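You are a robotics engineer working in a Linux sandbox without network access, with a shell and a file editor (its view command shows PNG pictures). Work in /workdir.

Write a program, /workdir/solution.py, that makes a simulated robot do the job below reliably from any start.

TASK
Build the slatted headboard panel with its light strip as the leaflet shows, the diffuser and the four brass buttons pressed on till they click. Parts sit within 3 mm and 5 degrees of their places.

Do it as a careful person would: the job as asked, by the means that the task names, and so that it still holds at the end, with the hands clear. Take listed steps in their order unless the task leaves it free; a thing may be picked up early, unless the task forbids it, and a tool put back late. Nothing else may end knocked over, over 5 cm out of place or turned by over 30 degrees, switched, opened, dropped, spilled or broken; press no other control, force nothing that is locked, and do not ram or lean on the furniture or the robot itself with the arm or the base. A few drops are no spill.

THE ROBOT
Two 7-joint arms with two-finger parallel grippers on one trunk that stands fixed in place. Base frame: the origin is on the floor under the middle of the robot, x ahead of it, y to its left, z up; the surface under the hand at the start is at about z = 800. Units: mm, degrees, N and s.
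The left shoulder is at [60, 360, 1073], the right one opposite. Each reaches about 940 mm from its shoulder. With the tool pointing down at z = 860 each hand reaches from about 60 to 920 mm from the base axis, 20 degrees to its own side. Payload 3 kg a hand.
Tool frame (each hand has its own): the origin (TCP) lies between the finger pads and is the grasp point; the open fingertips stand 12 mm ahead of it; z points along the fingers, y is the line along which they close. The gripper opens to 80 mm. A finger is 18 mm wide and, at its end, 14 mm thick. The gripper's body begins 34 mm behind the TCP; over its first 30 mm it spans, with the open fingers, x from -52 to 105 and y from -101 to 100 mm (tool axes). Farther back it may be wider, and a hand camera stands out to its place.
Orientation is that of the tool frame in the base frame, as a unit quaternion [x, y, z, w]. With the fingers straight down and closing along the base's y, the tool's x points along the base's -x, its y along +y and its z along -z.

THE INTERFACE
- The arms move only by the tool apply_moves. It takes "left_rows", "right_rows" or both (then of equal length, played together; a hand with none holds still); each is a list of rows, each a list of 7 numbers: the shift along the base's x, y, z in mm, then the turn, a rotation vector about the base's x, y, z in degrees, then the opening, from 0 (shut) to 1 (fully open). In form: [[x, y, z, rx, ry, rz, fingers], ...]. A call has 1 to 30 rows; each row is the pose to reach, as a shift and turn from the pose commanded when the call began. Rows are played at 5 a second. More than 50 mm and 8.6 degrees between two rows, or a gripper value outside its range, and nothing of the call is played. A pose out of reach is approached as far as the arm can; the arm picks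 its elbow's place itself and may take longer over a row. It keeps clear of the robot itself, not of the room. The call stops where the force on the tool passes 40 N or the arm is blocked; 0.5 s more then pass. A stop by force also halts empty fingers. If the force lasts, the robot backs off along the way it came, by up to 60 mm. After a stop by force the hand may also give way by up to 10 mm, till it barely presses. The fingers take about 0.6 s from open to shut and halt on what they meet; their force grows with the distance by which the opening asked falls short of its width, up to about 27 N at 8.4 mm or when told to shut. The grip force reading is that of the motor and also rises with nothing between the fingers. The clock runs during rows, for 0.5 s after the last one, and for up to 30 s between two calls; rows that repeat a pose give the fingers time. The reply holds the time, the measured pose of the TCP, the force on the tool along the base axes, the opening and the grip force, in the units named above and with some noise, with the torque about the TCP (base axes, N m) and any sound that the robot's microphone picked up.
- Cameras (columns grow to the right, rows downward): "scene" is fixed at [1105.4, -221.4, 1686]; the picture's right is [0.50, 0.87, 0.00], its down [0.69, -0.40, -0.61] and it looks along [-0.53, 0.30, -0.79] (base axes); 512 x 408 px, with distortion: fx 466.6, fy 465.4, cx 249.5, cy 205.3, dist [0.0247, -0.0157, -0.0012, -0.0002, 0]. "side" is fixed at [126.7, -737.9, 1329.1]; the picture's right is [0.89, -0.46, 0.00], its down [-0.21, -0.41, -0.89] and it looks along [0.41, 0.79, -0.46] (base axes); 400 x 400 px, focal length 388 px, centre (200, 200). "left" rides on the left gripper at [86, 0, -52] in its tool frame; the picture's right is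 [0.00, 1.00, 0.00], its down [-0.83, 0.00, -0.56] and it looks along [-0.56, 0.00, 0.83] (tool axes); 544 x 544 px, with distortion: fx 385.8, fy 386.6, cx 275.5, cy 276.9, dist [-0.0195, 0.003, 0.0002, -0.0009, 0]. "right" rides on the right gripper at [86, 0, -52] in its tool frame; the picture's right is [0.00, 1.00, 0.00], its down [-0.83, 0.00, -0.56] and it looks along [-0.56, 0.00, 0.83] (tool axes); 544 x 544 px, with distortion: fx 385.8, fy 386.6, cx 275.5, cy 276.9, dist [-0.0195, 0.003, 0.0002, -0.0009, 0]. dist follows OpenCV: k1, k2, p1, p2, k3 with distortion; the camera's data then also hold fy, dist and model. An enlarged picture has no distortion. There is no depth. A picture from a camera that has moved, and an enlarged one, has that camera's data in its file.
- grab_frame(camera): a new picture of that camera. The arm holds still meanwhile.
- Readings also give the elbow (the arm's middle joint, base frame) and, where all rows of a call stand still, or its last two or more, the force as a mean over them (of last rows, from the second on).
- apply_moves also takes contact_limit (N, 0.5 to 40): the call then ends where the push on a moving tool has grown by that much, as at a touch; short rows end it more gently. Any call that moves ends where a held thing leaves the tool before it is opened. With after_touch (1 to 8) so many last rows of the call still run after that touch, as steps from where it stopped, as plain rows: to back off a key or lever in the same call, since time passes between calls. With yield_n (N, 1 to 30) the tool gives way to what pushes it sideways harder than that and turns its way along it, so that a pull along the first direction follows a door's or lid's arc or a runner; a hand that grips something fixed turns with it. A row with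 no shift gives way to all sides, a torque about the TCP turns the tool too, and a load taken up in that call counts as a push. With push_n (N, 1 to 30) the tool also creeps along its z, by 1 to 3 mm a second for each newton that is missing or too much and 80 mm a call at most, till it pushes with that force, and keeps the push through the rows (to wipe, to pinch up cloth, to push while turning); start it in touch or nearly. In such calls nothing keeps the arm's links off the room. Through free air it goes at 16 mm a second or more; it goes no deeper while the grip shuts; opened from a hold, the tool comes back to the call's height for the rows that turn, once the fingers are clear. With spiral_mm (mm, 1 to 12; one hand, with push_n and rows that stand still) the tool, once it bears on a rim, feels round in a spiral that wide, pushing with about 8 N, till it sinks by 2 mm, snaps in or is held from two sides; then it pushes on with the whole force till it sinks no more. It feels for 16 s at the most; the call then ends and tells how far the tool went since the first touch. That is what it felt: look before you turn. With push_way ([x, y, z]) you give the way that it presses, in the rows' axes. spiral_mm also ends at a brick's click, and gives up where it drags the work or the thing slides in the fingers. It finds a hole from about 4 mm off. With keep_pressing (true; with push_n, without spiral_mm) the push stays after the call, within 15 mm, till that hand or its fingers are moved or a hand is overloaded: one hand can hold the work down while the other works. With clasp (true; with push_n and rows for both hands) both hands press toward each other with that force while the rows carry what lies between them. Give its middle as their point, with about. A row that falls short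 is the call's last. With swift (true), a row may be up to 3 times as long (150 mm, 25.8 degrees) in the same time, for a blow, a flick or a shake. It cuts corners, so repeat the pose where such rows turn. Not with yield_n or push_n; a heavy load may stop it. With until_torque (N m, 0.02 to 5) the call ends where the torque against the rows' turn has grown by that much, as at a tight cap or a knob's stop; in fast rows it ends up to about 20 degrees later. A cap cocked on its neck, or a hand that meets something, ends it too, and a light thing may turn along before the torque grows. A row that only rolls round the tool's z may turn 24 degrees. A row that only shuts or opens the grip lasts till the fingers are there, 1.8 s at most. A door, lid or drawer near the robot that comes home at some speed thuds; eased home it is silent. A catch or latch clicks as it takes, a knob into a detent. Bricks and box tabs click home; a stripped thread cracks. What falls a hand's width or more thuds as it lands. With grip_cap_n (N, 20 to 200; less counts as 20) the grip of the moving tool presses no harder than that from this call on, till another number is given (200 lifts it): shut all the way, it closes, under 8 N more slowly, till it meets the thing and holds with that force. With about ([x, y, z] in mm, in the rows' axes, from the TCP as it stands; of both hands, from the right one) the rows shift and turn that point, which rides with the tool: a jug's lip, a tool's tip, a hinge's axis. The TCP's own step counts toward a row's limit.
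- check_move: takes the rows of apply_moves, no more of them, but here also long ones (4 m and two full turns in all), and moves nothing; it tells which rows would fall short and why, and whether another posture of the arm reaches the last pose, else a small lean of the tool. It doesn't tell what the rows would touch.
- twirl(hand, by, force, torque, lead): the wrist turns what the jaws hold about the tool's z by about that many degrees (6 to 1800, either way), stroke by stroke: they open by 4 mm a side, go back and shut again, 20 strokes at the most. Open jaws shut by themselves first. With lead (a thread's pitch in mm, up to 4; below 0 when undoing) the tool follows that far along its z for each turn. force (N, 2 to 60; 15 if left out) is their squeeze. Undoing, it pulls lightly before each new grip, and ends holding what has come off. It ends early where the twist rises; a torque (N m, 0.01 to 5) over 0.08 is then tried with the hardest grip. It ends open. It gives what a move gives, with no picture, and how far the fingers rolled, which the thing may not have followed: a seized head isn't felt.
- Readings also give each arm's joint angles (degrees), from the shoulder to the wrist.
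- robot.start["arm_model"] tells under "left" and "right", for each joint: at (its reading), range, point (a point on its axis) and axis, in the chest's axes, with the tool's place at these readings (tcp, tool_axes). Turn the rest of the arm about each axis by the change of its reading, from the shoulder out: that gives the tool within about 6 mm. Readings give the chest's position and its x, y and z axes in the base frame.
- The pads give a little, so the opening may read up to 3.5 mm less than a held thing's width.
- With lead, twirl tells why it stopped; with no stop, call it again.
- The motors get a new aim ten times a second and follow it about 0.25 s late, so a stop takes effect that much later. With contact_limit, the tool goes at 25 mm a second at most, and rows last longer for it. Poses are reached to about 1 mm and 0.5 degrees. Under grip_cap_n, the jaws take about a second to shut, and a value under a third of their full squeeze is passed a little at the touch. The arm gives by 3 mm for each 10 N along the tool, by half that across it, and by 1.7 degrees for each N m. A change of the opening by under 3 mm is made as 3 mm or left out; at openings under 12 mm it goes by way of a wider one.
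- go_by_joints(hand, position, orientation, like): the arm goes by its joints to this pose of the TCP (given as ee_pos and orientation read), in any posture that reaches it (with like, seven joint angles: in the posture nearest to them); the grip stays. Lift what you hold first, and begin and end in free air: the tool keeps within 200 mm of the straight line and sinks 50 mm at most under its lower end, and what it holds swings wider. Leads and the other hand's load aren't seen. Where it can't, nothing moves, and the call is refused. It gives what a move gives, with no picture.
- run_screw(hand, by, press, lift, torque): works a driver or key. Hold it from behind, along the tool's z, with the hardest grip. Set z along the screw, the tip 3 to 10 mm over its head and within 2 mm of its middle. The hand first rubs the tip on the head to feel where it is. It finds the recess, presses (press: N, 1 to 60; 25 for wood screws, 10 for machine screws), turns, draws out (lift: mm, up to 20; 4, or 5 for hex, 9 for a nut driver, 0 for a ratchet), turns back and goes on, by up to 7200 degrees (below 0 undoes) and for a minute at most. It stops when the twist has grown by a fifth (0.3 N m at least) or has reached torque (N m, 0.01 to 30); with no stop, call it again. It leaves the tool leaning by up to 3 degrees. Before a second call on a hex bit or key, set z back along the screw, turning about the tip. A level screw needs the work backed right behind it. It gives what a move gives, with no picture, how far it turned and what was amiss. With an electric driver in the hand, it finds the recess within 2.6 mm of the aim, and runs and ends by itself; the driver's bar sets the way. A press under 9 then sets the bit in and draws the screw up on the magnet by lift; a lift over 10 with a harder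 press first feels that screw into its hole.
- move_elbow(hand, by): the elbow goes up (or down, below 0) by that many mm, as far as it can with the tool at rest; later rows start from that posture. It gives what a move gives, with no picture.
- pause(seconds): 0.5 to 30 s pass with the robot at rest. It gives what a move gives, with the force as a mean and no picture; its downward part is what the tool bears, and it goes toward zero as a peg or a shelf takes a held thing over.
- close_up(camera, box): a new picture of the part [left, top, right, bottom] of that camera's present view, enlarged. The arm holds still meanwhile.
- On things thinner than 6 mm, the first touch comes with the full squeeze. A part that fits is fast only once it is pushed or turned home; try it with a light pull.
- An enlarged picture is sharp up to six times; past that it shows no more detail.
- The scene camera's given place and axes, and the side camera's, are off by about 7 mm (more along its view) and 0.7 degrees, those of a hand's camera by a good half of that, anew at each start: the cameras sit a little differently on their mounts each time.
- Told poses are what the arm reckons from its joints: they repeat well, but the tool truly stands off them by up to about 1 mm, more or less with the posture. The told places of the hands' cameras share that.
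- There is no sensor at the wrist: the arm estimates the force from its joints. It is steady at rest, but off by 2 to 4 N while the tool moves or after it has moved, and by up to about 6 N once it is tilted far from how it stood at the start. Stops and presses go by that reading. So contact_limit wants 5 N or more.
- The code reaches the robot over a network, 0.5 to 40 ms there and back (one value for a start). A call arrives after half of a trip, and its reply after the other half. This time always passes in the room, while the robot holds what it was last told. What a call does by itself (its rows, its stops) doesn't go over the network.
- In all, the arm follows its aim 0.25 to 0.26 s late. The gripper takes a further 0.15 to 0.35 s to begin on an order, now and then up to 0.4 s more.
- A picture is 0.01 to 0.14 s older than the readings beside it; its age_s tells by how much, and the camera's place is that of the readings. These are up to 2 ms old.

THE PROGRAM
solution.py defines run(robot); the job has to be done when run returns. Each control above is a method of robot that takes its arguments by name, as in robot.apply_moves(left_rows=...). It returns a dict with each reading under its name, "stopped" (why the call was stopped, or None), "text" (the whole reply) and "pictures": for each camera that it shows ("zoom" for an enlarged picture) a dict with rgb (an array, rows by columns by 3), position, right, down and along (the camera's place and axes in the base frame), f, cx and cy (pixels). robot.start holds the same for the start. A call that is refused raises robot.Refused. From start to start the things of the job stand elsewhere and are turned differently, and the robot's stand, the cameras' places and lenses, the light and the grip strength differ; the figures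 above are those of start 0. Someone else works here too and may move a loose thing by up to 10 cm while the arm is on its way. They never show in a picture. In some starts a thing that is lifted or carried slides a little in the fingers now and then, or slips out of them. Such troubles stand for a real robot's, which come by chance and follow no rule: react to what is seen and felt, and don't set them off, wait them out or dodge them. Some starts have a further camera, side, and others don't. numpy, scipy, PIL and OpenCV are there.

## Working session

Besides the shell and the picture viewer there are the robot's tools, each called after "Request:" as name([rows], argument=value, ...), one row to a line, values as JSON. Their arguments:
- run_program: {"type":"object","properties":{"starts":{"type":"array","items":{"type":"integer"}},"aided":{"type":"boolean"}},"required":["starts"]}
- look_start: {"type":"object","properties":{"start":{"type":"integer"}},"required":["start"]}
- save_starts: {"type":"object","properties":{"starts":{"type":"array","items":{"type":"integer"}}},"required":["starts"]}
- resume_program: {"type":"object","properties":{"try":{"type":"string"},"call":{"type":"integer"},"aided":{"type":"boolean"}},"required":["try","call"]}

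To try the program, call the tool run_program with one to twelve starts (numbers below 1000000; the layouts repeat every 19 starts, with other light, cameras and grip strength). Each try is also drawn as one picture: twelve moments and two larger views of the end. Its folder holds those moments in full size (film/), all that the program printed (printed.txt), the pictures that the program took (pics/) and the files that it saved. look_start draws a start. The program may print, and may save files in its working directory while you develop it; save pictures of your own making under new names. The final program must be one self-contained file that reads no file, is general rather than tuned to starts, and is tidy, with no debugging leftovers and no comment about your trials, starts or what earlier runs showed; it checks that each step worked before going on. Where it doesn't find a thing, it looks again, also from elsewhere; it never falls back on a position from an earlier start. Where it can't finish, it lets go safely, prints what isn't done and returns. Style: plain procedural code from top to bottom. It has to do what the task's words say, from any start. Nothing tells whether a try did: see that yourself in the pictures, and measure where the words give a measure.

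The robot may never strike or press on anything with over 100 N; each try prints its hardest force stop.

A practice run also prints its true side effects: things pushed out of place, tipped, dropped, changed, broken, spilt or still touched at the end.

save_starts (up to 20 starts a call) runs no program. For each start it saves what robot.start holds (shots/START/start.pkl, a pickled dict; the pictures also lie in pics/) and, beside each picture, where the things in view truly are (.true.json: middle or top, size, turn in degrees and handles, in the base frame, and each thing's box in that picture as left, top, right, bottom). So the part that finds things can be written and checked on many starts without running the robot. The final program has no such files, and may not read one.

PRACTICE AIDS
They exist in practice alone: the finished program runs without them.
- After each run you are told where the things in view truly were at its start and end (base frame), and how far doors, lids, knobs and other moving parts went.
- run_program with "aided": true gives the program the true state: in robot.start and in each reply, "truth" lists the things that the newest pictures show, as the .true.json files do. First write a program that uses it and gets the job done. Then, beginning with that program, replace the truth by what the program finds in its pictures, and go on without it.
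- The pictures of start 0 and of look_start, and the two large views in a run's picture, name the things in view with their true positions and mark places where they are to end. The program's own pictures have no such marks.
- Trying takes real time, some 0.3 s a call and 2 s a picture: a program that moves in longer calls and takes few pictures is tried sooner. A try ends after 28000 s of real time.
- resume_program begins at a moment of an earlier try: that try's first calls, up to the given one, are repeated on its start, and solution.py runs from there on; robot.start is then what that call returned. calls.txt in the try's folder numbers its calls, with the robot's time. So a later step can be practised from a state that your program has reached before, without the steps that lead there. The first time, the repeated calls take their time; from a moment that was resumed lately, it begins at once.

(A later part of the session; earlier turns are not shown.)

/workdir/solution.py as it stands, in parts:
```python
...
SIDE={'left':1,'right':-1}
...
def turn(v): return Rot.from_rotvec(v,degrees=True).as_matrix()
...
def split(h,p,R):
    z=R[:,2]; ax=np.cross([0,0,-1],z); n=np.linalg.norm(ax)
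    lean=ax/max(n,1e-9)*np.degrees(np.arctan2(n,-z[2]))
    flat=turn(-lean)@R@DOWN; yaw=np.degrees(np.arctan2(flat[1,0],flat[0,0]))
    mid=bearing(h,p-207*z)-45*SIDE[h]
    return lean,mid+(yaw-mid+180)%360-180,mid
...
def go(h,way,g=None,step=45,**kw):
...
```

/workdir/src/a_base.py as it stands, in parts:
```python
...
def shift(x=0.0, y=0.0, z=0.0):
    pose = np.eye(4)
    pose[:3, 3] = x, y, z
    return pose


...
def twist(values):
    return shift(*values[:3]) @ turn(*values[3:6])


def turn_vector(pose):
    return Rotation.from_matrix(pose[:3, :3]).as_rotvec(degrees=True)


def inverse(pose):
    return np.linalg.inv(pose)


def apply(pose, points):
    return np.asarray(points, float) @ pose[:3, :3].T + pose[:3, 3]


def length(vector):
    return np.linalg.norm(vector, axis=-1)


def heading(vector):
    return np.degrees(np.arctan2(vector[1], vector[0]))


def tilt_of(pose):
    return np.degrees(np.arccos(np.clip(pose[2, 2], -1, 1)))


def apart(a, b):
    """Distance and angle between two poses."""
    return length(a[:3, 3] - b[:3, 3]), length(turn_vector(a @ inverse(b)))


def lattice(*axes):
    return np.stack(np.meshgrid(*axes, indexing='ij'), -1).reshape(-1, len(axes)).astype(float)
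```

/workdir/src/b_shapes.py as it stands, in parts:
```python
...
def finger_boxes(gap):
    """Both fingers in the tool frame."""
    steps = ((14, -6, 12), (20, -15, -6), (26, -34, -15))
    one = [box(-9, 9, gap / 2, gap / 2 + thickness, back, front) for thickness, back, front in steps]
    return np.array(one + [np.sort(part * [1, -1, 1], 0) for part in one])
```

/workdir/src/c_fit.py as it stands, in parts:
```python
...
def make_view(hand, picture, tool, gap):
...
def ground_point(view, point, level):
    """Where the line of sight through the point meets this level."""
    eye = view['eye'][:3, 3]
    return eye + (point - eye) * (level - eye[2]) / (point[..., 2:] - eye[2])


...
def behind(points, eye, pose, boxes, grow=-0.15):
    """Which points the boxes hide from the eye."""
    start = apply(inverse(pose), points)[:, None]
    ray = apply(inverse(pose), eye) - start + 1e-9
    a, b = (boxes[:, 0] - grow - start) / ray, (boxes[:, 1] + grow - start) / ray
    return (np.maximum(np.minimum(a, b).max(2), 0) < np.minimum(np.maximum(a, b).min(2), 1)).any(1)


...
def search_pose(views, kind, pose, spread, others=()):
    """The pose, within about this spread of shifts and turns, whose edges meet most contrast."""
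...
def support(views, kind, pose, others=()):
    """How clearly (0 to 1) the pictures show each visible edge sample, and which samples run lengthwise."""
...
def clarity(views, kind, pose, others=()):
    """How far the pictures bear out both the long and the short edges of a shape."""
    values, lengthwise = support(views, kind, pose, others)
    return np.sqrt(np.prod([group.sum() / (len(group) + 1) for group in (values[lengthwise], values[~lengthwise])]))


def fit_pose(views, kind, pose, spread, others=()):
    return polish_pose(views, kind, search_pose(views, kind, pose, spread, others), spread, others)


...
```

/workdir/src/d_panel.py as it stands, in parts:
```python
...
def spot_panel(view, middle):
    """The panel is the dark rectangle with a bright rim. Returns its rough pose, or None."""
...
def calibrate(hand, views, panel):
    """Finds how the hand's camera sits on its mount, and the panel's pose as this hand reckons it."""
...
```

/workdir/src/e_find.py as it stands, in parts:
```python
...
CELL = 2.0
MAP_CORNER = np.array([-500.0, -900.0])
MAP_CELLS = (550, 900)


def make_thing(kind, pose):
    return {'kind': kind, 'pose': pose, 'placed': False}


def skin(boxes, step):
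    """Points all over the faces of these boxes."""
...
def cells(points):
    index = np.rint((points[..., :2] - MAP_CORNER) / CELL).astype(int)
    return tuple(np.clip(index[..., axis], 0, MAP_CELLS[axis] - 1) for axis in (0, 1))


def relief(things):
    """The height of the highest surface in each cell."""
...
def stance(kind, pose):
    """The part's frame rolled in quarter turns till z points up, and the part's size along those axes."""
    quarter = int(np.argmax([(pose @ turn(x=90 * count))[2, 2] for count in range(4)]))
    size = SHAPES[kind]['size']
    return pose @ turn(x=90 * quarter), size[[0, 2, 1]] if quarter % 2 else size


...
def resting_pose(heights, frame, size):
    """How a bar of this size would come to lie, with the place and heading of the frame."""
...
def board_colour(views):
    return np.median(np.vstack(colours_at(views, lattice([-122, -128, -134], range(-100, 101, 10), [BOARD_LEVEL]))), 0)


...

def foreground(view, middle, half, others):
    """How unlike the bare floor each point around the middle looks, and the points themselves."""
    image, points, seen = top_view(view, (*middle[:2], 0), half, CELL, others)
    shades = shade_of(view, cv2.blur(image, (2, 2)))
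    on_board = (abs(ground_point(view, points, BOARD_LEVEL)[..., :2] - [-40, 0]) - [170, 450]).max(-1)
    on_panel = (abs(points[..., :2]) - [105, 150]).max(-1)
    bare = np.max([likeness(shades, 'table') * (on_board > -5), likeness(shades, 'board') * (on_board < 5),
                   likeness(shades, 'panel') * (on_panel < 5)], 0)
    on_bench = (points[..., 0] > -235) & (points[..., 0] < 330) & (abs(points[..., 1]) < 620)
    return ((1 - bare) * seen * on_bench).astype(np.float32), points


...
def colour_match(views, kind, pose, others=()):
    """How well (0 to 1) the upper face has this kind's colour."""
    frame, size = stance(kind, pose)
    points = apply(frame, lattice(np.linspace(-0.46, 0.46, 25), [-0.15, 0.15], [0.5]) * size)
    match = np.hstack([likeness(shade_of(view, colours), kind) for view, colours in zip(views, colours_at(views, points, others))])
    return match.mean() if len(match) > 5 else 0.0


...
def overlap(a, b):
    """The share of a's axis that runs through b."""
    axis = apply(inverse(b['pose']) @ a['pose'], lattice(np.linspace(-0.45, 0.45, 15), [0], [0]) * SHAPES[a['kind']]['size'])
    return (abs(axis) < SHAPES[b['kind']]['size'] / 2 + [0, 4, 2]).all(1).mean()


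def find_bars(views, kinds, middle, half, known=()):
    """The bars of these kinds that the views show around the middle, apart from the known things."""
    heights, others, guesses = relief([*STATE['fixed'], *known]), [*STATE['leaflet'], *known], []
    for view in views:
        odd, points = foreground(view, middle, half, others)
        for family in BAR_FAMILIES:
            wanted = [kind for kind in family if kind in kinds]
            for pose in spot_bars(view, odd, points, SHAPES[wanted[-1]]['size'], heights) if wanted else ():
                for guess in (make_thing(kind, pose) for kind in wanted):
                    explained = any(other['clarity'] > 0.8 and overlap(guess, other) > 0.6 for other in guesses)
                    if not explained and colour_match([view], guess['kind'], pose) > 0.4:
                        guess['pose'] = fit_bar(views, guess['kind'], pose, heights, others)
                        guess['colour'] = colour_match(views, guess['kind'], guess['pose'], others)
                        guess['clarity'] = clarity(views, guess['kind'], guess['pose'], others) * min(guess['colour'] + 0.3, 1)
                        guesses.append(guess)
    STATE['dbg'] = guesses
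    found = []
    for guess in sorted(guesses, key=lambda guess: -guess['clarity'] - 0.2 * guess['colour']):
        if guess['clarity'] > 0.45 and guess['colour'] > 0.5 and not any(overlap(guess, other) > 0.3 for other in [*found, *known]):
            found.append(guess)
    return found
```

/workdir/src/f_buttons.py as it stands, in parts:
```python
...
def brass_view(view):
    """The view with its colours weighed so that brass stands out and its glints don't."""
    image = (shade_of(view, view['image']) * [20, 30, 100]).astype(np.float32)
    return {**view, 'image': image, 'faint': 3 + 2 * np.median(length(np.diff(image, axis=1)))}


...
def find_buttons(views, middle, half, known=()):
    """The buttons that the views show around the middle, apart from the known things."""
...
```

View /workdir/v/a.png

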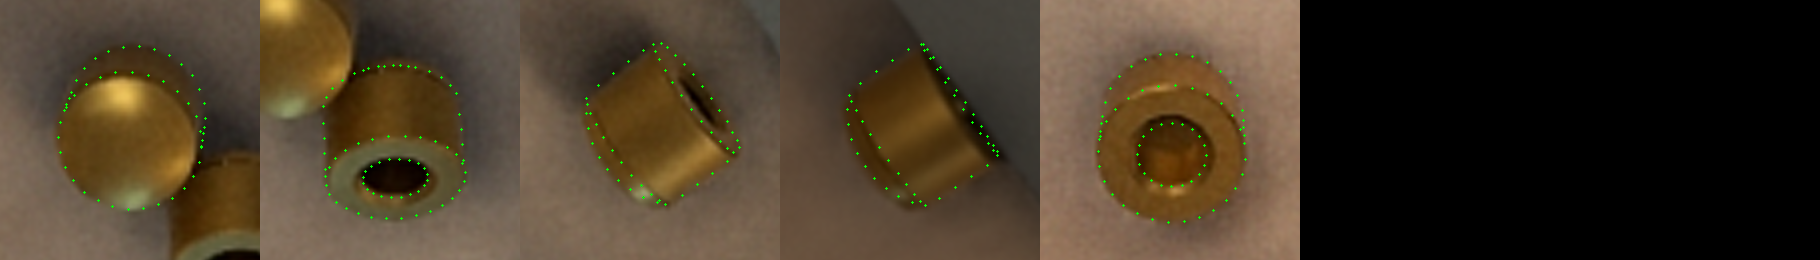

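```bash
cd /workdir; sed -i "s/^\(.*STATE\['dbg'\].*\)$/\1  #DBG/" src/d_panel.py src/e_find.py
cat > src/g_arm.py <<'E'
# ---------------------------------------------------------------- moving the arms

DOWN = turn(y=180)
CAMERA_PLACE = np.array([86.0, 0.0, -52.0])
CAMERA_ANGLE = 34.2
FINGER_POINTS = skin(finger_boxes(0)[:3], 3)
BODY_POINTS = np.vstack([
    skin([box(-21, 21, -101, 101, -46, -34), box(-52, -28, -18, 18, -60, -46), box(70, 106, -16, 16, -66, -42)], 7),
    skin([box(-32, 32, -103, 103, -110, -56), box(0, 110, -16, 16, -95, -66), box(-55, 55, -55, 55, -290, -120)], 16)])


def reading(hand, name):
    return STATE['reply'][f'{hand}_{name}']


def tool_pose(hand):
    pose = shift(*reading(hand, 'ee_pos'))
    pose[:3, :3] = Rotation.from_quat(reading(hand, 'orientation')).as_matrix()
    return STATE['frame'][hand] @ pose


def in_base(hand, pose):
    return inverse(STATE['frame'][hand]) @ pose


def from_shoulder(hand, point):
    return point - apply(STATE['frame'][hand], [60, 360 * SIDE[hand], 1073])


def lean_and_yaw(hand, tool):
    """The tool's lean from straight down, its yaw as the wrist has to take it, and the wrist's middle yaw."""
    axis = np.cross([0, 0, -1], tool[:3, 2])
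    lean = axis / max(length(axis), 1e-9) * np.degrees(np.arctan2(length(axis), -tool[2, 2]))
    middle = heading(from_shoulder(hand, tool[:3, 3] - 207 * tool[:3, 2])) - 45 * SIDE[hand]
    yaw = heading((turn(*-lean) @ tool @ DOWN)[:, 0])
    return lean, middle + (yaw - middle + 180) % 360 - 180, middle


def reach(hand, tool):
    """Roughly by how many mm the pose lies inside what the arm reaches with its elbow up."""
    approach = tool[:3, 2]
    forearm = flange = from_shoulder(hand, tool[:3, 3] - 207 * approach)
    for _ in range(3):
        outward = forearm - (forearm @ approach) * approach
        wrist = flange - 88 * outward / length(outward)
        span = length(wrist)
        up = np.array([0, 0, 1]) - wrist[2] * wrist / span ** 2
        bend = np.arccos(np.clip((span ** 2 + 393 ** 2 - 327 ** 2) / (2 * span * 393), -1, 1)) + np.radians(12)
        forearm = np.cos(bend) * wrist / span - np.sin(bend) * up / length(up)
    _, yaw, middle = lean_and_yaw(hand, tool)
    return min(span - 213, 715 - span, 3 * (160 - abs(yaw - middle)), 3 * np.degrees(np.arccos(forearm @ approach)))


def between(hand, start, waypoints, step=45.0):
    """The poses of the rows that lead through these waypoints."""
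    poses = []
    for goal in waypoints:
        (lean_a, yaw_a, _), (lean_b, yaw_b, _) = lean_and_yaw(hand, start), lean_and_yaw(hand, goal)
        swing = abs(yaw_b - yaw_a) + length(lean_b - lean_a)
        count = int(np.ceil(max(apart(start, goal)[0] / step, swing / 8, 0.01)))
        for share in np.arange(1, count + 1) / count:
            poses.append(shift(*(start + share * (goal - start))[:3, 3]) @ turn(*(lean_a + share * (lean_b - lean_a)))
                         @ turn(z=yaw_a + share * (yaw_b - yaw_a)) @ DOWN)
        start = goal
    return poses


def play(hand, poses, **options):
    """Sends one call of rows, and notes the clicks heard."""
    start = in_base(hand, STATE['aim'][hand])
    rows = [[*(pose - start)[:3, 3], *turn_vector(pose @ inverse(start)), STATE['opening'][hand] / 80]
            for pose in (in_base(hand, pose) for pose in poses)]
    STATE['reply'] = STATE['robot'].apply_moves(**{f'{hand}_rows': np.array(rows).tolist()}, **options)
    STATE['aim'][hand] = poses[-1]
    STATE['clicks'] += 'click' in STATE['reply']['text'].lower()
    dbg_reply(hand, options)  #DBG


def move(hand, waypoints, step=45.0, **options):
    """Moves along straight lines. Returns whether the hand got to the end."""
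    poses = between(hand, STATE['aim'][hand], waypoints, step)
    poses.append(poses[-1])
    for first in range(0, len(poses), 30):
        play(hand, poses[first:first + 30], **options)
        aim, stopped = STATE['aim'][hand], STATE['reply']['stopped']
        if not stopped and not options and max(apart(tool_pose(hand), aim)) > 1.2:
            play(hand, [aim] * 3)
        distance, angle = apart(tool_pose(hand), aim)
        if stopped or distance > 4 or angle > 3:
            if not options: dbg('SHORT', hand, aim[:3, 3].round(), distance, angle, stopped, reading(hand, 'joint angles'), reach(hand, aim))  #DBG
            STATE['aim'][hand] = tool_pose(hand)
            return False
        if not options:
            miss = inverse(aim) @ tool_pose(hand)
            STATE['aim'][hand] = aim @ twist((1 if distance > 1.5 else 0.4) * np.r_[miss[:3, 3], turn_vector(miss)])
    return True


def set_fingers(hand, opening):
    STATE['opening'][hand] = opening
    play(hand, [STATE['aim'][hand]] * 2)


def obstacles(without=()):
    """Relief maps of everything on the bench: one for the fingers, and a wider one for the rest of the hand."""
    parts = [part for part in STATE['parts'] if not any(part is other for other in without)]
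    heights = np.maximum(relief(STATE['fixed'] + STATE['leaflet'] + parts), STATE['clutter'])
    return cv2.dilate(heights, np.ones((3, 3))), cv2.dilate(heights, np.ones((7, 7)))


def clearance(maps, tool, gap, load=()):
    """How far the fingers, the hand and the points of its load stay above the bench."""
    finger = FINGER_POINTS + [0, gap / 2, 0]
    groups = [(np.vstack([finger, finger * [1, -1, 1]]), maps[0]), (np.vstack([BODY_POINTS, *load]), maps[1])]
    placed = [(apply(tool, points), heights) for points, heights in groups]
    return min((points[:, 2] - heights[cells(points)]).min() for points, heights in placed)


def raised(pose, level):
    return shift(z=max(level - pose[2, 3], 0)) @ pose


def travel(hand, goal, part=None):
    """Takes the hand, and the part in it, to the goal on the lowest way that is clear and in reach."""
    start, maps, gap = STATE['aim'][hand], obstacles([part]), max(STATE['opening'][hand], reading(hand, 'finger_gap'))
    load = [apply(part['hold'], skin(SHAPES[part['kind']]['boxes'], 8))] if part else []
    wanted = min(18, clearance(maps, start, gap, load) - 1, clearance(maps, goal, gap, load) - 1)
    best, best_fault = None, np.inf
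    for detour in (0, -90, 70, -180):
        for level in (-100, 70, 100, 140, 200, 260, 330):
            a, b = raised(start, level), raised(goal, level)
            straight = between(hand, a, [b], 20)
            ways = [a, shift(x=detour) @ straight[len(straight) // 2], b, goal] if detour else [a, b, goal]
            ways = [way for way, last in zip(ways, [start] + ways) if way is goal or max(apart(way, last)) > 1e-3]
            poses = between(hand, start, ways, 20)
            fault = max(0, *(3 - reach(hand, pose) for pose in poses))
            if fault < best_fault:
                fault += 10 * max(0, *(wanted - clearance(maps, pose, gap, load) for pose in poses))
            if fault < best_fault:
                best, best_fault = ways, fault
            if fault == 0:
                return move(hand, best)
    dbg('POOR ROUTE', hand, best_fault, start[:3, 3].round(), goal[:3, 3].round())  #DBG
    return best_fault < 10 * wanted and move(hand, best)


def park(hand):
    """Takes the hand out of the way, to its own side."""
    goal = STATE['frame'][hand] @ shift(330, 640 * SIDE[hand], 1180) @ turn(z=20 * SIDE[hand]) @ DOWN
    if apart(STATE['aim'][hand], goal)[0] > 20 and not travel(hand, goal):
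        move(hand, [raised(STATE['aim'][hand], goal[2, 3]), goal])


def take_turn(hand):
    """Only one hand works over the bench at a time."""
    park(other_hand(hand))
    STATE['hand'] = hand


def other_hand(hand):
    return HANDS[hand == HANDS[0]]


# ---------------------------------------------------------------- looking

def snap(hand):
    STATE['reply'] = {**STATE['reply'], **STATE['robot'].grab_frame(camera=hand)}
    return make_view(hand, STATE['reply']['pictures'][hand], tool_pose(hand), reading(hand, 'finger_gap'))


def view_pose(point, distance, yaw, tilt):
    """The tool's pose for a look at the point, which then lies a little above the picture's middle."""
    attitude = turn(z=yaw) @ turn(y=CAMERA_ANGLE - tilt - 6) @ DOWN
    sight = apply(turn(z=yaw) @ turn(y=-tilt), [0, 0, -1])
    return shift(*(point - distance * sight - apply(attitude, CAMERA_PLACE))) @ attitude


def find_viewpoint(hand, point, distance, yaw, tilt, maps):
    """The pose nearest to the wanted look that is clear, in reach and not screened by the leaflet."""
    changes = lattice((0, 40, 90), (0, -20, 20, -40, 40, -70, 70), (0, -10, 10, -20, 20, -32))
    for farther, swing, nod in changes[np.argsort(abs(changes) @ [0.3, 0.7, 1], kind='stable')]:
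        tool = view_pose(point, distance + farther, yaw + swing, tilt + nod)
        screened = any(behind(np.array([point]), apply(tool, CAMERA_PLACE), card['pose'], SHAPES['leaflet']['boxes'], 4)[0]
                       for card in STATE['leaflet'])
        if not screened and reach(hand, tool) > 25 and clearance(maps, tool, 80) > 25:
            return tool
    return None


def look(hand, point, looks):
    """Pictures of the point; each look is (distance, swing from the arm's own direction, tilt)."""
    take_turn(hand)
    STATE['opening'][hand] = 80
    views, maps, point = [], obstacles(), np.array(point, float)
    goals = [find_viewpoint(hand, point, distance, heading(from_shoulder(hand, point)) + swing, tilt, maps)
             for distance, swing, tilt in looks]
    goals = [goal for goal in goals if goal is not None]
    while goals:
        yaw = lean_and_yaw(hand, STATE['aim'][hand])[1]
        if travel(hand, goals.pop(int(np.argmin([abs(lean_and_yaw(hand, goal)[1] - yaw) for goal in goals])))):
            views.append(snap(hand))
    return views


def looking_hand(point):
    """The hand that is at work, unless the point lies much better for the other one."""
    spans = {hand: length(from_shoulder(hand, point)[:2]) for hand in HANDS}
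    hand = STATE['hand']
    return hand if spans[hand] < max(800, spans[other_hand(hand)]) else other_hand(hand)


E
cat > src/h_survey.py <<'E'
# ---------------------------------------------------------------- getting to know the bench

WANTED = {'batten': 2, 'channel': 1, 'strip': 1, 'diffuser': 1, 'oak slat': 4, 'walnut slat': 2, 'rail': 2, 'button': 4}
ZONES = ((20, 350), (10, -340), (-90, 0))
FAR_ZONES = ((-110, 470), (170, 430), (-110, -480), (140, -450), (90, 120), (90, -120), (-130, 200), (-130, -200))


def change_frame(hand, panel):
    """From now on this hand's poses are given in the frame of the panel."""
    STATE['frame'][hand] = inverse(panel) @ STATE['frame'][hand]
    STATE['aim'][hand] = inverse(panel) @ STATE['aim'][hand]


def find_panel():
    """Looks for the panel from high above. Returns the view that shows it, or None."""
    for hand, y in (('left', 80), ('right', -80), ('left', 300), ('right', -300)):
        take_turn(hand)
        middle = np.array([530, y, 800 - TABLE_LEVEL])
        move(hand, [view_pose(middle, 500, 0, 8)])
        view = snap(hand)
        panel = spot_panel(view, middle)
        if panel is not None:
            panel = fit_pose([view], 'panel', panel, (4, 4, 0, 0, 0, 2))
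            if clarity([view], 'panel', panel) > 0.4:
                for each in HANDS:
                    change_frame(each, panel)
                return {**view, **{key: inverse(panel) @ view[key] for key in ('told', 'eye', 'tool')}}
    return None


def find_leaflet(views):
    pose = search_pose(views, 'leaflet', shift(158, 0, TABLE_LEVEL), (15, 20, 0, 0, 0, 3))
    STATE['leaflet'] = [make_thing('leaflet', fit_pose(views, 'leaflet', pose, (4, 6, 0, 0, 0, 1)))]
    dbg('leaflet', STATE['leaflet'][0]['pose'][:2, 3], heading(STATE['leaflet'][0]['pose'][:, 0]))  #DBG


def calibrate_hand(hand):
    for distance in (330, 370):
        views = look(hand, (0, 0, 0), [(distance, -65, 25), (distance, 0, 38), (distance, 65, 25)])
        across = np.cross([0, 0, 1], from_shoulder(hand, np.zeros(3)))
        for way in (-90, 90):
            views += look(hand, way * across / length(across), [(distance + 60, 0, 5)])
        panel = calibrate(hand, views, np.eye(4))
        if panel is not None:
            dbg('calibrated', hand, len(views), STATE['dbg'][0][:12], np.median(abs(STATE['dbg'][1])))  #DBG
            STATE['tint'][hand] = board_colour([{**view, **{key: inverse(panel) @ view[key] for key in ('eye', 'tool')}} for view in views])
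            change_frame(hand, panel)
            return True
    return False


def note_clutter(views, middle, half):
    """Whatever else lies beside the board counts as an obstacle, about as high as it is wide."""
    maps = [foreground(view, middle, half, STATE['leaflet'] + STATE['parts']) for view in views]
    points, seen = maps[0][1], np.sum([seen for _, _, seen in maps], 0)
    odd = (np.sum([odd > 0.7 for odd, _, _ in maps], 0) >= np.maximum(seen, 1)) & (off_board(points) > 4)
    odd = cv2.morphologyEx(odd.astype(np.uint8), cv2.MORPH_OPEN, np.ones((6, 6)))
    odd = cv2.morphologyEx(odd, cv2.MORPH_CLOSE, np.ones((6, 6)))
    count, labels = cv2.connectedComponents(odd)
    radius = cv2.distanceTransform(odd, cv2.DIST_L2, 3) * CELL
    for label in range(1, count):
        STATE['clutter'][cells(points[labels == label])] = TABLE_LEVEL + min(2.4 * radius[labels == label].max(), 90)


def note_part(part):
    """Adds a part to those known; of each kind only the likeliest are kept."""
    size = SHAPES[part['kind']]['size'] / 2 + 16
    around = apply(part['pose'], lattice(*[np.arange(-half, half, 1.3) for half in size[:2]], [0]))
    STATE['clutter'][cells(around[around[:, 0] < TALL_THINGS])] = TABLE_LEVEL
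    STATE['parts'].append(part)
    same = sorted(parts_of(part['kind']), key=lambda other: -other['clarity'] - other['placed'])
    for extra in same[WANTED[part['kind']]:]:
        forget(extra)


def forget(part):
    STATE['parts'] = [other for other in STATE['parts'] if other is not part]


def parts_of(kind):
    return [part for part in STATE['parts'] if part['kind'] == kind]


def find_parts(views, kinds, middle, half, known):
    bars = find_bars(views, kinds, middle, half, known)
    return bars + (find_buttons(views, middle, half, [*known, *bars]) if 'button' in kinds else [])


def scan(middle, kinds, distance=450):
    """Looks over a zone of the bench and notes the parts of these kinds. Returns the views."""
    middle = np.array([*middle, BOARD_LEVEL], float)
    hand = min(HANDS, key=lambda hand: length(from_shoulder(hand, middle)) - 150 * (hand == STATE['hand']))
    views = look(hand, middle, [(distance, -35, 16), (distance, 35, 16)])
    sure = [part for part in STATE['parts'] if part['placed'] or part['clarity'] > 0.7 or part['kind'] not in kinds]
    for part in find_parts(views, kinds, middle, 0.62 * distance, sure):
        rivals = [other for other in STATE['parts'] if overlap(part, other) > 0.3]
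        if all(other['clarity'] < part['clarity'] for other in rivals):
            for other in rivals:
                forget(other)
            note_part(part)
    dbg_parts('scan')  #DBG
    return views


def survey():
    """Finds the panel, calibrates both hands on it and takes stock of the parts. Returns whether that worked."""
    for hand in HANDS:
        move(hand, [raised(STATE['aim'][hand], 1200)])
    view = find_panel()
    if view is None:
        return False
    STATE['fixed'] = [make_thing('panel', np.eye(4)), make_thing('jig', np.eye(4))]
    STATE['clutter'][int((TALL_THINGS - MAP_CORNER[0]) / CELL):] = 250
    find_leaflet([view])
    for hand, zone in zip(HANDS, ZONES):
        if not calibrate_hand(hand):
            return False
        views = scan(zone, WANTED)
        if views:
            note_clutter(views, np.add(zone, (80, 0)), 260)
    find_leaflet(scan(ZONES[2], WANTED))
    return True


def inspect(part):
    """Takes a close look at a loose part and renews what is known of it. Returns whether it is still about there."""
    kind, place = part['kind'], part['pose'][:3, 3]
    size = SHAPES[kind]['size'][0]
    distance = max(1.15 * size + 60, 170)
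    for _ in range(2):
        views = look(looking_hand(place), place, [(distance, -35, 26), (distance, 35, 26)])
        others = [other for other in STATE['parts'] if other is not part and (other['placed'] or other['kind'] != kind)]
        found = find_parts(views, [kind], place, size / 2 + 100, others)
        if not found:
            break
        nearest = min(found, key=lambda other: length(other['pose'][:3, 3] - place) - 150 * other['clarity'])
        for other in STATE['parts']:
            if other is not part and other['kind'] == kind and overlap(nearest, other) > 0.5:
                forget(other)
        part.update(nearest)
        forget(part)
        note_part(part)
        dbg_part('inspect', part)  #DBG
        if len(views) == 2 and length(part['pose'][:3, 3] - place) < 40:
            return True
        place = part['pose'][:3, 3]
    if not found:
        forget(part)
    return bool(found)


def locate(kind, seat):
    """A loose part of this kind, freshly measured. Searches the whole bench where none is known."""
    zones = [(zone, 450) for zone in ZONES] + [(zone, 320) for zone in FAR_ZONES]
    if kind in STATE['last seen']:
        zones.insert(0, (STATE['last seen'][kind], 320))
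    for zone in [None] + zones:
        if zone:
            scan(zone[0], [kind], zone[1])
        loose = [part for part in parts_of(kind) if not part['placed']]
        for part in sorted(loose, key=lambda part: awkwardness(part, seat)):
            STATE['last seen'][kind] = part['pose'][:2, 3]
            if inspect(part):
                return part
    return None


def awkwardness(part, seat):
    """Parts that lie on the panel or are doubtful come last or first as they should."""
    place = part['pose'][:3, 3]
    on_panel = (abs(place[:2]) < [125, 170]).all()
    return length(place - seat[:3, 3]) - 2000 * on_panel + 1000 * (part['clarity'] < 0.6) + 300 * part.get('failures', 0)


E
python - <<'E'
s=open('/workdir/src/e_find.py').read()
s=s.replace("""    on_board = (abs(ground_point(view, points, BOARD_LEVEL)[..., :2] - [-40, 0]) - [170, 450]).max(-1)
""","""    on_board = off_board(ground_point(view, points, BOARD_LEVEL))
""").replace("return ((1 - bare) * seen * on_bench).astype(np.float32), points","return ((1 - bare) * seen * on_bench).astype(np.float32), points, seen")
s=s.replace("odd, points = foreground","odd, points, _ = foreground").replace("points[..., 0] < 330","points[..., 0] < TALL_THINGS")
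s=s.replace('"""How unlike the bare floor each point around the middle looks, and the points themselves."""','"""How unlike the bare floor each point around the middle looks, the points, and which are in sight."""')
s=s.replace("def foreground(",'''def off_board(points):
    return (abs(points[..., :2] - [-40, 0]) - [170, 450]).max(-1)


def foreground(''')
s=s.replace("MAP_CELLS = (550, 900)","MAP_CELLS = (550, 900)\nTALL_THINGS = 330.0  # the hands keep out of the far side of the bench, from this x on")
open('/workdir/src/e_find.py','w').write(s)
E
cat > src/i_plan.py <<'E'
# ---------------------------------------------------------------- choosing a grasp
# For each kind: how deep the fingers reach down its sides, and how far from its middle toward the
# camera they take it (so that the camera sees an end or a hole); the better choices come first.

GRASPS = {
    'batten': ((17, 14), (0, 18, -18, 36, -36)),
    'channel': ((12, 8), (8, 20, 0)),
    'strip': ((5,), (0, 15, 28, -12)),
    'diffuser': ((7,), (8, 18, 30, 0)),
    'oak slat': ((12, 7), (8, 20, 0, 35, 50)),
    'walnut slat': ((12, 7), (8, 20, 0, 35, 50)),
    'rail': ((8,), (42,)),
    'button': ((11, 8), (0,)),
}
PITCHES = (0, 12, -12, 24, 36)
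SPARE_SPOTS = lattice((-165, -100, -30, 40), (0, -120, 120, -230, 230, -300, 300, -370, 370), (0, 90))


def grasp_frame(part):
    """The part's frame with z upward and y across the jaws, and its size along those axes."""
    if part['kind'] == 'button' and tilt_of(part['pose']) > 20:
        axis = part['pose'][:3, 2]
        return shift(*part['pose'][:3, 3]) @ turn(z=heading(axis)), np.array([15, 18, 15 + 3 * length(axis[:2])])
    return stance(part['kind'], part['pose'])


def grasp_pose(frame, size, yaw, offset, depth, pitch):
    """With a pitch above 0 the camera's side of the hand is raised."""
    tip = 12 * np.cos(np.radians(pitch)) + 9 * abs(np.sin(np.radians(pitch)))
    return frame @ turn(z=yaw) @ shift(-offset, 0, size[2] / 2 + tip - depth) @ turn(y=pitch) @ DOWN


def grasps(part, depths, offsets, pitches, yaws=None):
    """The grasps that are in reach, the best first."""
    frame, size = grasp_frame(part)
    maps, found = obstacles([part]), []
    if yaws is None:
        yaws = range(0, 360, 15) if part['kind'] == 'button' else (0, 180)
    for yaw, offset, depth, pitch in lattice(yaws, offsets, depths, pitches):
        tool = grasp_pose(frame, size, yaw, offset, depth, pitch)
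        margins = {hand: min(reach(hand, tool), reach(hand, shift(z=45) @ tool)) for hand in HANDS}
        if max(margins.values()) < 10:
            continue
        rooms = [(min(clearance(maps, tool, size[1] + play), 2), play) for play in (16, 9, 4)]
        room, play = max(rooms, key=lambda pair: pair[0] + pair[1] / 40)
        cost = (12 * (2 - room) + (16 - play) / 2 + 2 * offsets.index(offset) + 8 * depths.index(depth)
                + abs(pitch - pitches[0]) / 2)
        found += [{'hand': hand, 'tool': tool, 'opening': size[1] + play, 'room': room, 'hold': inverse(tool) @ part['pose'],
                   'cost': cost + max(0, 50 - margin) / 4 + 6 * (hand != STATE['hand'])}
                  for hand, margin in margins.items() if margin >= 10]
    return sorted(found, key=lambda grasp: grasp['cost'])


def equal_poses(kind, pose):
    """The poses in which a part looks the same."""
    yaws = {'rail': (0,), 'button': range(0, 360, 15)}.get(kind, (0, 180))
    return [pose @ turn(z=yaw) for yaw in yaws]


def best_goal(hand, hold, goals, width, maps):
    """Of these poses for a held part, the one that suits the arm best, and its cost; None where none will do."""
    best, best_cost, yaw_now = None, np.inf, lean_and_yaw(hand, STATE['aim'][hand])[1]
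    for goal in goals:
        tool = goal @ inverse(hold)
        margin = min(reach(hand, tool), reach(hand, shift(z=50) @ tool))
        _, yaw, middle = lean_and_yaw(hand, tool)
        cost = max(0, 50 - margin) / 4 + abs(yaw - middle) / 60 + abs(yaw - yaw_now) / 200
        if margin >= 10 and cost < best_cost and clearance(maps, tool, width + 4) > -0.5:
            best, best_cost = goal, cost
    return best, best_cost


def seat_maps(part):
    """What is in the way at a part's seat. The fingers just fit between the slats, so these are left out."""
    return obstacles([part] + [other for other in STATE['parts'] if other['placed'] and other['kind'] != 'batten'
                               and other['kind'] != 'button'])


def plan_carry(options, goals, width, maps):
    """The cheapest of these grasps with which the part can be brought to one of the goals."""
    best = None
    for grasp in options:
        if best and grasp['cost'] >= best['cost']:
            break
        goal, cost = best_goal(grasp['hand'], grasp['hold'], goals, width, maps)
        if goal is not None and (best is None or grasp['cost'] + cost < best['cost']):
            best = {**grasp, 'goal': goal, 'cost': grasp['cost'] + cost}
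    return best


def plan_seating(part, seat):
    """A clear grasp with which one hand brings the part straight to its seat, or None."""
    kind = part['kind']
    options = [grasp for grasp in grasps(part, *GRASPS[kind], PITCHES) if grasp['room'] > 0]
    return plan_carry(options, equal_poses(kind, seat), SHAPES[kind]['size'][1], seat_maps(part))


def spare_places(part, size, seat):
    """Level poses on free patches of the board, from where the part can be seated; the nearest first."""
    heights = obstacles([part])[1]
    around = lattice(np.arange(-size[0] / 2 - 14, size[0] / 2 + 15, 4), np.arange(-size[1] / 2 - 22, size[1] / 2 + 23, 4), [0])
    sole = lattice([-0.45, 0.45], [-1, 1], [0]) * size
    distances = length(SPARE_SPOTS[:, :2] - seat[:2, 3]) + 0.5 * length(SPARE_SPOTS[:, :2] - part['pose'][:2, 3])
    for x, y, yaw in SPARE_SPOTS[np.argsort(distances)]:
        place = shift(x, y, BOARD_LEVEL + size[2] / 2) @ turn(z=yaw)
        if heights[cells(apply(place, around))].max() < BOARD_LEVEL + 1 and off_board(apply(place, sole)).max() < -8:
            kept, part['pose'] = part['pose'], place
            plan = plan_seating(part, seat)
            part['pose'] = kept
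            if plan and plan['cost'] < 25:
                yield place


E
cat > src/j_handle.py <<'E'
# ---------------------------------------------------------------- picking and setting down

def edge_views(kind, views):
    return [brass_view(view) for view in views] if kind == 'button' else views


def neighbours(part):
    return STATE['fixed'][:1] + STATE['leaflet'] + [other for other in STATE['parts'] if other is not part]


def along_frame(part, give):
    """A spread of shifts and turns along the part's upright frame, in the part's own axes."""
    turning = (inverse(part['pose']) @ grasp_frame(part)[0])[:3, :3]
    return np.sqrt(np.kron(np.eye(2), turning ** 2) @ np.square(give))


def is_held(hand, width):
    return width - 4 < reading(hand, 'finger_gap') < width + 2.5


def lift_off(hand, height=40):
    move(hand, [shift(z=height) @ STATE['aim'][hand]])


def let_go(hand, width, play=8):
    set_fingers(hand, width + play)
    lift_off(hand)


def pick(part, grasp):
    """Checks from just above that the part still lies there, and lifts it. Returns whether it is in the hand."""
    hand, kind, width = grasp['hand'], part['kind'], grasp_frame(part)[1][1]
    take_turn(hand)
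    STATE['opening'][hand] = 60
    if not travel(hand, shift(z=38) @ grasp['tool']):
        return False
    views, others = edge_views(kind, [snap(hand)]), neighbours(part)
    round_part = kind == 'button'
    give = along_frame(part, (1.5, 1.5, 0.3, 0, 0, 0) if round_part else (1.5, 1.5, 0.4, 0.5, 0.3, 0.7))
    pose = fit_pose(views, kind, part['pose'], give, others)
    values = support(views, kind, pose, others)[0]
    dbg('pick', kind, hand, 'cost', grasp['cost'], 'room', grasp['room'], 'open', grasp['opening'], 'hold', grasp['hold'][:3, 3], 'fix', (inverse(part['pose']) @ pose)[:3, 3], apart(pose, part['pose'])[1], 'support', values.mean(), len(values))  #DBG
    if values.sum() < 0.5 * len(values) or (not round_part and colour_match(views, kind, pose, others) < 0.3):
        return False
    part['pose'], tool = pose, pose @ inverse(grasp['hold'])
    STATE['opening'][hand] = grasp['opening']
    move(hand, [shift(z=20) @ tool])
    if not move(hand, [tool], 5, contact_limit=10) and apart(tool_pose(hand), tool)[0] > 2:
        lift_off(hand)
        return False
    part['hold'] = inverse(tool_pose(hand)) @ pose
    part['hold'][1, 3] = 0
    set_fingers(hand, 0)
    dbg('  gap', reading(hand, 'finger_gap'))  #DBG
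    if not is_held(hand, width):
        set_fingers(hand, grasp['opening'])
        lift_off(hand)
        return False
    part['width'] = width
    move(hand, [shift(z=12) @ STATE['aim'][hand], shift(z=45) @ STATE['aim'][hand]], 12)
    return still_held(hand, part)


def still_held(hand, part):
    """Keeps track of a carried part; one that has slipped out is looked for under the hand."""
    part['pose'] = tool_pose(hand) @ part['hold']
    if is_held(hand, part['width']):
        return True
    dbg('LOST', part['kind'], part['pose'][:3, 3], reading(hand, 'finger_gap'))  #DBG
    STATE['last seen'][part['kind']] = part['pose'][:2, 3]
    forget(part)
    let_go(hand, part['width'], 20)
    return False


def measure_hold(hand, part):
    """Looks how the part sits in the fingers. Returns the view, or None where it can't be made out."""
    kind, view = part['kind'], snap(hand)
    views, part['pose'] = edge_views(kind, [view]), view['tool'] @ part['hold']
    turning = abs(part['hold'][1, :3])

    def spread(slide, nod, slack):
        return np.r_[slide * (1 - turning) + slack * turning, nod * turning + slack * (1 - turning)]

    pose, best = None, 0.55
    for slide, nod in ((1.2, 1), (5, 5), (9, 10)):
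        trial = search_pose(views, kind, part['pose'], spread(slide, nod, 0.3))
        trial = fit_pose(views, kind, trial, spread(1.2, 1, 0.4) * (1, 1, 1, 1, 1, kind != 'button'))
        values, lengthwise = support(views, kind, trial)
        merit = clarity(views, kind, trial) if lengthwise.any() and kind != 'button' else values.sum() / (len(values) + 2)
        if merit > best:
            pose, best = trial, merit + 0.05
        if best > 0.85:
            break
    if pose is None:
        dbg('  hold not seen', merit)  #DBG
        return None
    change = inverse(part['pose']) @ pose
    dbg('  hold change', change[:3, 3], turn_vector(change), 'merit', best - 0.05, slide)  #DBG
    part['pose'], part['hold'] = pose, inverse(view['tool']) @ pose
    return view


def carry(hand, part, goal):
    """Brings the held part to this pose in free air. Returns whether it is there."""
    arrived = travel(hand, goal @ inverse(part['hold']), part)
    return still_held(hand, part) and arrived


def lower(hand, part, goal, force=9):
    """Lowers the held part till it bears. Returns how high above the goal it stays."""
    move(hand, [shift(z=-2) @ goal @ inverse(part['hold'])], 2.5, contact_limit=force)
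    part['pose'] = tool_pose(hand) @ part['hold']
    dbg('  lowered', (part['pose'] - goal)[:3, 3], reading(hand, 'force'), STATE['reply']['stopped'])  #DBG
    return part['pose'][2, 3] - goal[2, 3]


def set_down(hand, part, goal):
    """Sets the held part down on the board."""
    if carry(hand, part, shift(z=35) @ goal):
        measure_hold(hand, part)
        move(hand, [shift(z=6) @ goal @ inverse(part['hold'])], 15)
    elif not is_held(hand, part['width']):
        return
    lower(hand, part, shift(*part['pose'][:2, 3] - goal[:2, 3]) @ goal, 7)
    let_go(hand, part['width'], 12)


def put_aside(hand, part, seat):
    """Sets the held part down on a free patch of the board, whichever side is up."""
    frame, size = grasp_frame(part)
    maps = obstacles([part])
    for place in spare_places(part, SHAPES[part['kind']]['size'], seat):
        level = shift(*place[:2, 3], BOARD_LEVEL + size[2] / 2) @ turn(z=heading(place[:, 0]))
        goals = [level @ turn(z=yaw) @ inverse(frame) @ part['pose'] for yaw in (0, 180)]
        goal = best_goal(hand, part['hold'], goals, part['width'], maps)[0]
        if goal is not None:
            return set_down(hand, part, goal)
    return set_down(hand, part, resting_pose(maps[0], frame, size) @ inverse(frame) @ part['pose'])


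E
cat > src/k_seat.py <<'E'
# ---------------------------------------------------------------- seating the parts
# For each kind: how far above its seat it first meets what takes it.

ENTRY = {'batten': 14, 'channel': 14, 'strip': 5, 'diffuser': 6, 'oak slat': 14, 'walnut slat': 14, 'rail': 48, 'button': 10}
CLICKING = ('diffuser', 'button')


def hover(hand, part, pose):
    """Brings the held part to this pose as exactly as the arm can."""
    tool = pose @ inverse(part['hold'])
    for _ in range(4):
        move(hand, [tool], 15)
        miss = (tool_pose(hand) @ part['hold'] - pose)[:2, 3]
        if length(miss) < 0.35:
            break
        move(hand, [shift(z=1.5) @ tool])
    dbg('  hover miss', miss, _)  #DBG


def seat_part(hand, part, seat):
    """Puts the held part into its seat and lets go. Returns whether it was let go there."""
    kind = part['kind']
    if not carry(hand, part, shift(z=ENTRY[kind] + 22) @ seat):
        return False
    view = measure_hold(hand, part)
    dbg_local(view, part)  #DBG
    if view is None:
        return False
    hover(hand, part, shift(z=ENTRY[kind] + 2) @ seat)
    height = lower(hand, part, seat)
    let_go(hand, part['width'], 3.5)
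    return True


def press(point, heading_of_part, force=34):
    """Presses on the point with shut fingers. Returns the height at which it stands afterwards."""
    maps = obstacles()
    options = [(hand, shift(*point) @ turn(z=heading_of_part + yaw) @ shift(z=12) @ DOWN) for hand in HANDS for yaw in range(0, 360, 90)]
    options = [(hand, tool) for hand, tool in options if reach(hand, tool) > 10 and clearance(maps, shift(z=4) @ tool, 0) > 0]
    hand, tool = min(options, key=lambda option: 200 * (option[0] != STATE['hand']) + apart(option[1], STATE['aim'][option[0]])[1])
    take_turn(hand)
    STATE['opening'][hand] = 0
    travel(hand, shift(z=25) @ tool)
    move(hand, [shift(z=6) @ tool])
    for limit in (8, 16, 24, 34):  #DBG
        move(hand, [shift(z=-16) @ tool], 2, contact_limit=limit)  #DBG
        dbg('  press', limit, tool_pose(hand)[2, 3] - 12 - point[2], reading(hand, 'force'), STATE['clicks'])  #DBG
    lift_off(hand)


def check_seated(part, seat):
    """Looks at a part that was put into its seat. Returns whether it sits there."""
    kind = part['kind']
    distance = max(0.9 * SHAPES[kind]['size'][0] + 60, 150)
    views = edge_views(kind, look(STATE['hand'], seat[:3, 3], [(distance, -40, 28), (distance, 40, 28)]))
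    others = neighbours(part)
    pose = fit_pose(views, kind, seat, (1.5, 1, 2.5, 2, 1, 0.5), others)
    part['pose'], part['clarity'] = pose, clarity(views, kind, pose, others)
    dbg('  seated', kind, (pose - seat)[:3, 3], turn_vector(pose @ inverse(seat)), part['clarity'])  #DBG
    return apart(pose, seat)[0] < 2


def install(kind, seat):
    for attempt in range(3):
        part = locate(kind, seat)
        if part is None:
            return False
        plan = plan_seating(part, seat)
        if plan is None:
            dbg('NO PLAN', kind)  #DBG
            return False
        if pick(part, plan) and seat_part(plan['hand'], part, plan['goal']):
            if kind in CLICKING:
                part['pose'] = plan['goal']
                press(seat[:3, 3] + [0, 0, SHAPES[kind]['size'][2] / 2], 0)
            part['placed'] = True
            return check_seated(part, plan['goal'])
        if is_held(plan['hand'], 20) or is_held(plan['hand'], 32) or is_held(plan['hand'], 12):
            put_aside(plan['hand'], part, seat)
    return False


E
cat > src/z_run.py <<'E'
# ---------------------------------------------------------------- the job, in the leaflet's order

STEPS = ([('batten', shift(x, 0, 10) @ turn(z=90)) for x in (45, -45)]
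         + [('channel', shift(z=15)), ('strip', shift(z=24.3)), ('diffuser', shift(z=28.5))]
         + [('oak slat', shift(0, notch * NOTCH_PITCH, 19.5)) for notch in (-3, -1, 1, 3)]
         + [('walnut slat', shift(0, notch * NOTCH_PITCH, 19.5)) for notch in (-2, 2)]
         + [('rail', shift(88 * way, 0, 19) @ turn(z=90 * way)) for way in (1, -1)]
         + [('button', shift(x, y, 45.5)) for x, y in TALL_DOWELS])


def begin(robot):
    STATE.update({'robot': robot, 'reply': robot.start, 'hand': 'left', 'clicks': 0, 'tint': {}, 'last seen': {},
                  'fixed': [], 'leaflet': [], 'parts': [], 'clutter': np.full(MAP_CELLS, TABLE_LEVEL, np.float32),
                  'frame': {hand: np.eye(4) for hand in HANDS}, 'mount': {hand: np.eye(4) for hand in HANDS},
                  'opening': {hand: 80 for hand in HANDS}})
    STATE['aim'] = {hand: tool_pose(hand) for hand in HANDS}


def run(robot):
    begin(robot)
    first = dbg_resume()  #DBG
    if first is None:  #DBG
        survey()  #DBG
    for index, (kind, seat) in enumerate(STEPS):
        if index < (first or 0): continue  #DBG
        if dbg_checkpoint(index): return  #DBG
        install(kind, seat)
    for hand in HANDS:
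        park(hand)
E
cat > dbg.py <<'E'


# ---- development aids
import pickle, base64, zlib, time
np.set_printoptions(precision=2, suppress=True, linewidth=220)
def dbg(*a):
    print('[%d]' % CALLS[0], *[round(float(x), 2) if isinstance(x, (float, np.floating)) else x for x in a], flush=True)
CALLS = [0]
def dbg_reply(hand, options):
    t = STATE['reply']['text']
    extra = [l for l in t.split('\n') if any(w in l.lower() for w in ('sound', 'click', 'thud', 'heard'))]
    if extra: dbg('  SOUND', extra)
def dbg_part(tag, p):
    dbg(tag, p['kind'], p['pose'][:3, 3].round(1), 'yaw %.1f tilt %.1f clarity %.2f' % (heading(p['pose'][:, 0]), tilt_of(p['pose']), p['clarity']))
def dbg_parts(tag):
    dbg(tag, ' '.join('%s(%d,%d|%.2f)' % (p['kind'][:3], *p['pose'][:2, 3], p['clarity']) for p in STATE['parts'] if not p['placed']))
def dbg_local(view, part):
    pass
class Counting:
    def __init__(s, r): s.r = r; s.start = r.start; s.Refused = r.Refused
    def __getattr__(s, n):
        f = getattr(s.r, n)
        def g(**k):
            CALLS[0] += 1
            return f(**k)
        return g
def dbg_checkpoint(index):
    d = {k: v for k, v in STATE.items() if k not in ('robot', 'dbg')}
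    d['reply'] = {k: v for k, v in d['reply'].items() if k not in ('pictures', 'truth')}
    open('state_%02d.z' % index, 'wb').write(zlib.compress(pickle.dumps((CALLS[0], index, d))))
    dbg('==== step', index, STEPS[index][0] if index < len(STEPS) else 'end', 'cpu %.0f' % time.process_time())
    return index >= OPT.get('stop', 99)
def dbg_resume():
    STATE['robot'] = Counting(STATE['robot'])
    if 'state' not in OPT: return None
    CALLS[0], index, d = pickle.loads(zlib.decompress(base64.b64decode(OPT['state'])))
    STATE.update(d)
    return index
E
cat > build.py <<'E'
"""build.py [final] [stop=N] [resume=RUN:STEP] [extra=FILE] [key=value]"""
import sys,glob,base64,pickle,zlib
src=''.join(open(f).read() for f in sorted(glob.glob('/workdir/src/[a-z]_*.py')))
opt=dict(a.split('=') for a in sys.argv[1:] if '=' in a)
if 'final' in sys.argv: src=''.join(l for l in src.splitlines(True) if not l.rstrip().endswith('#DBG'))
else:
    O={k:eval(v) for k,v in opt.items() if k not in('resume','extra')}
    if 'resume' in opt:
        run,step=opt['resume'].split(':'); f=glob.glob(f'/workdir/runs/{run}*/state_{int(step):02d}.z')[0]
        b=open(f,'rb').read(); O['state']=base64.b64encode(b).decode(); print('resume',f.split('/')[3],'call',pickle.loads(zlib.decompress(b))[0])
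    src+=open('/workdir/dbg.py').read()+'OPT = %r\n'%O
    if 'extra' in opt: src+=open(opt['extra']).read()
open('/workdir/solution.py','w').write(src); compile(src,'solution.py','exec')
E
python build.py; wc -l solution.py
```

```text
1550 solution.py
```

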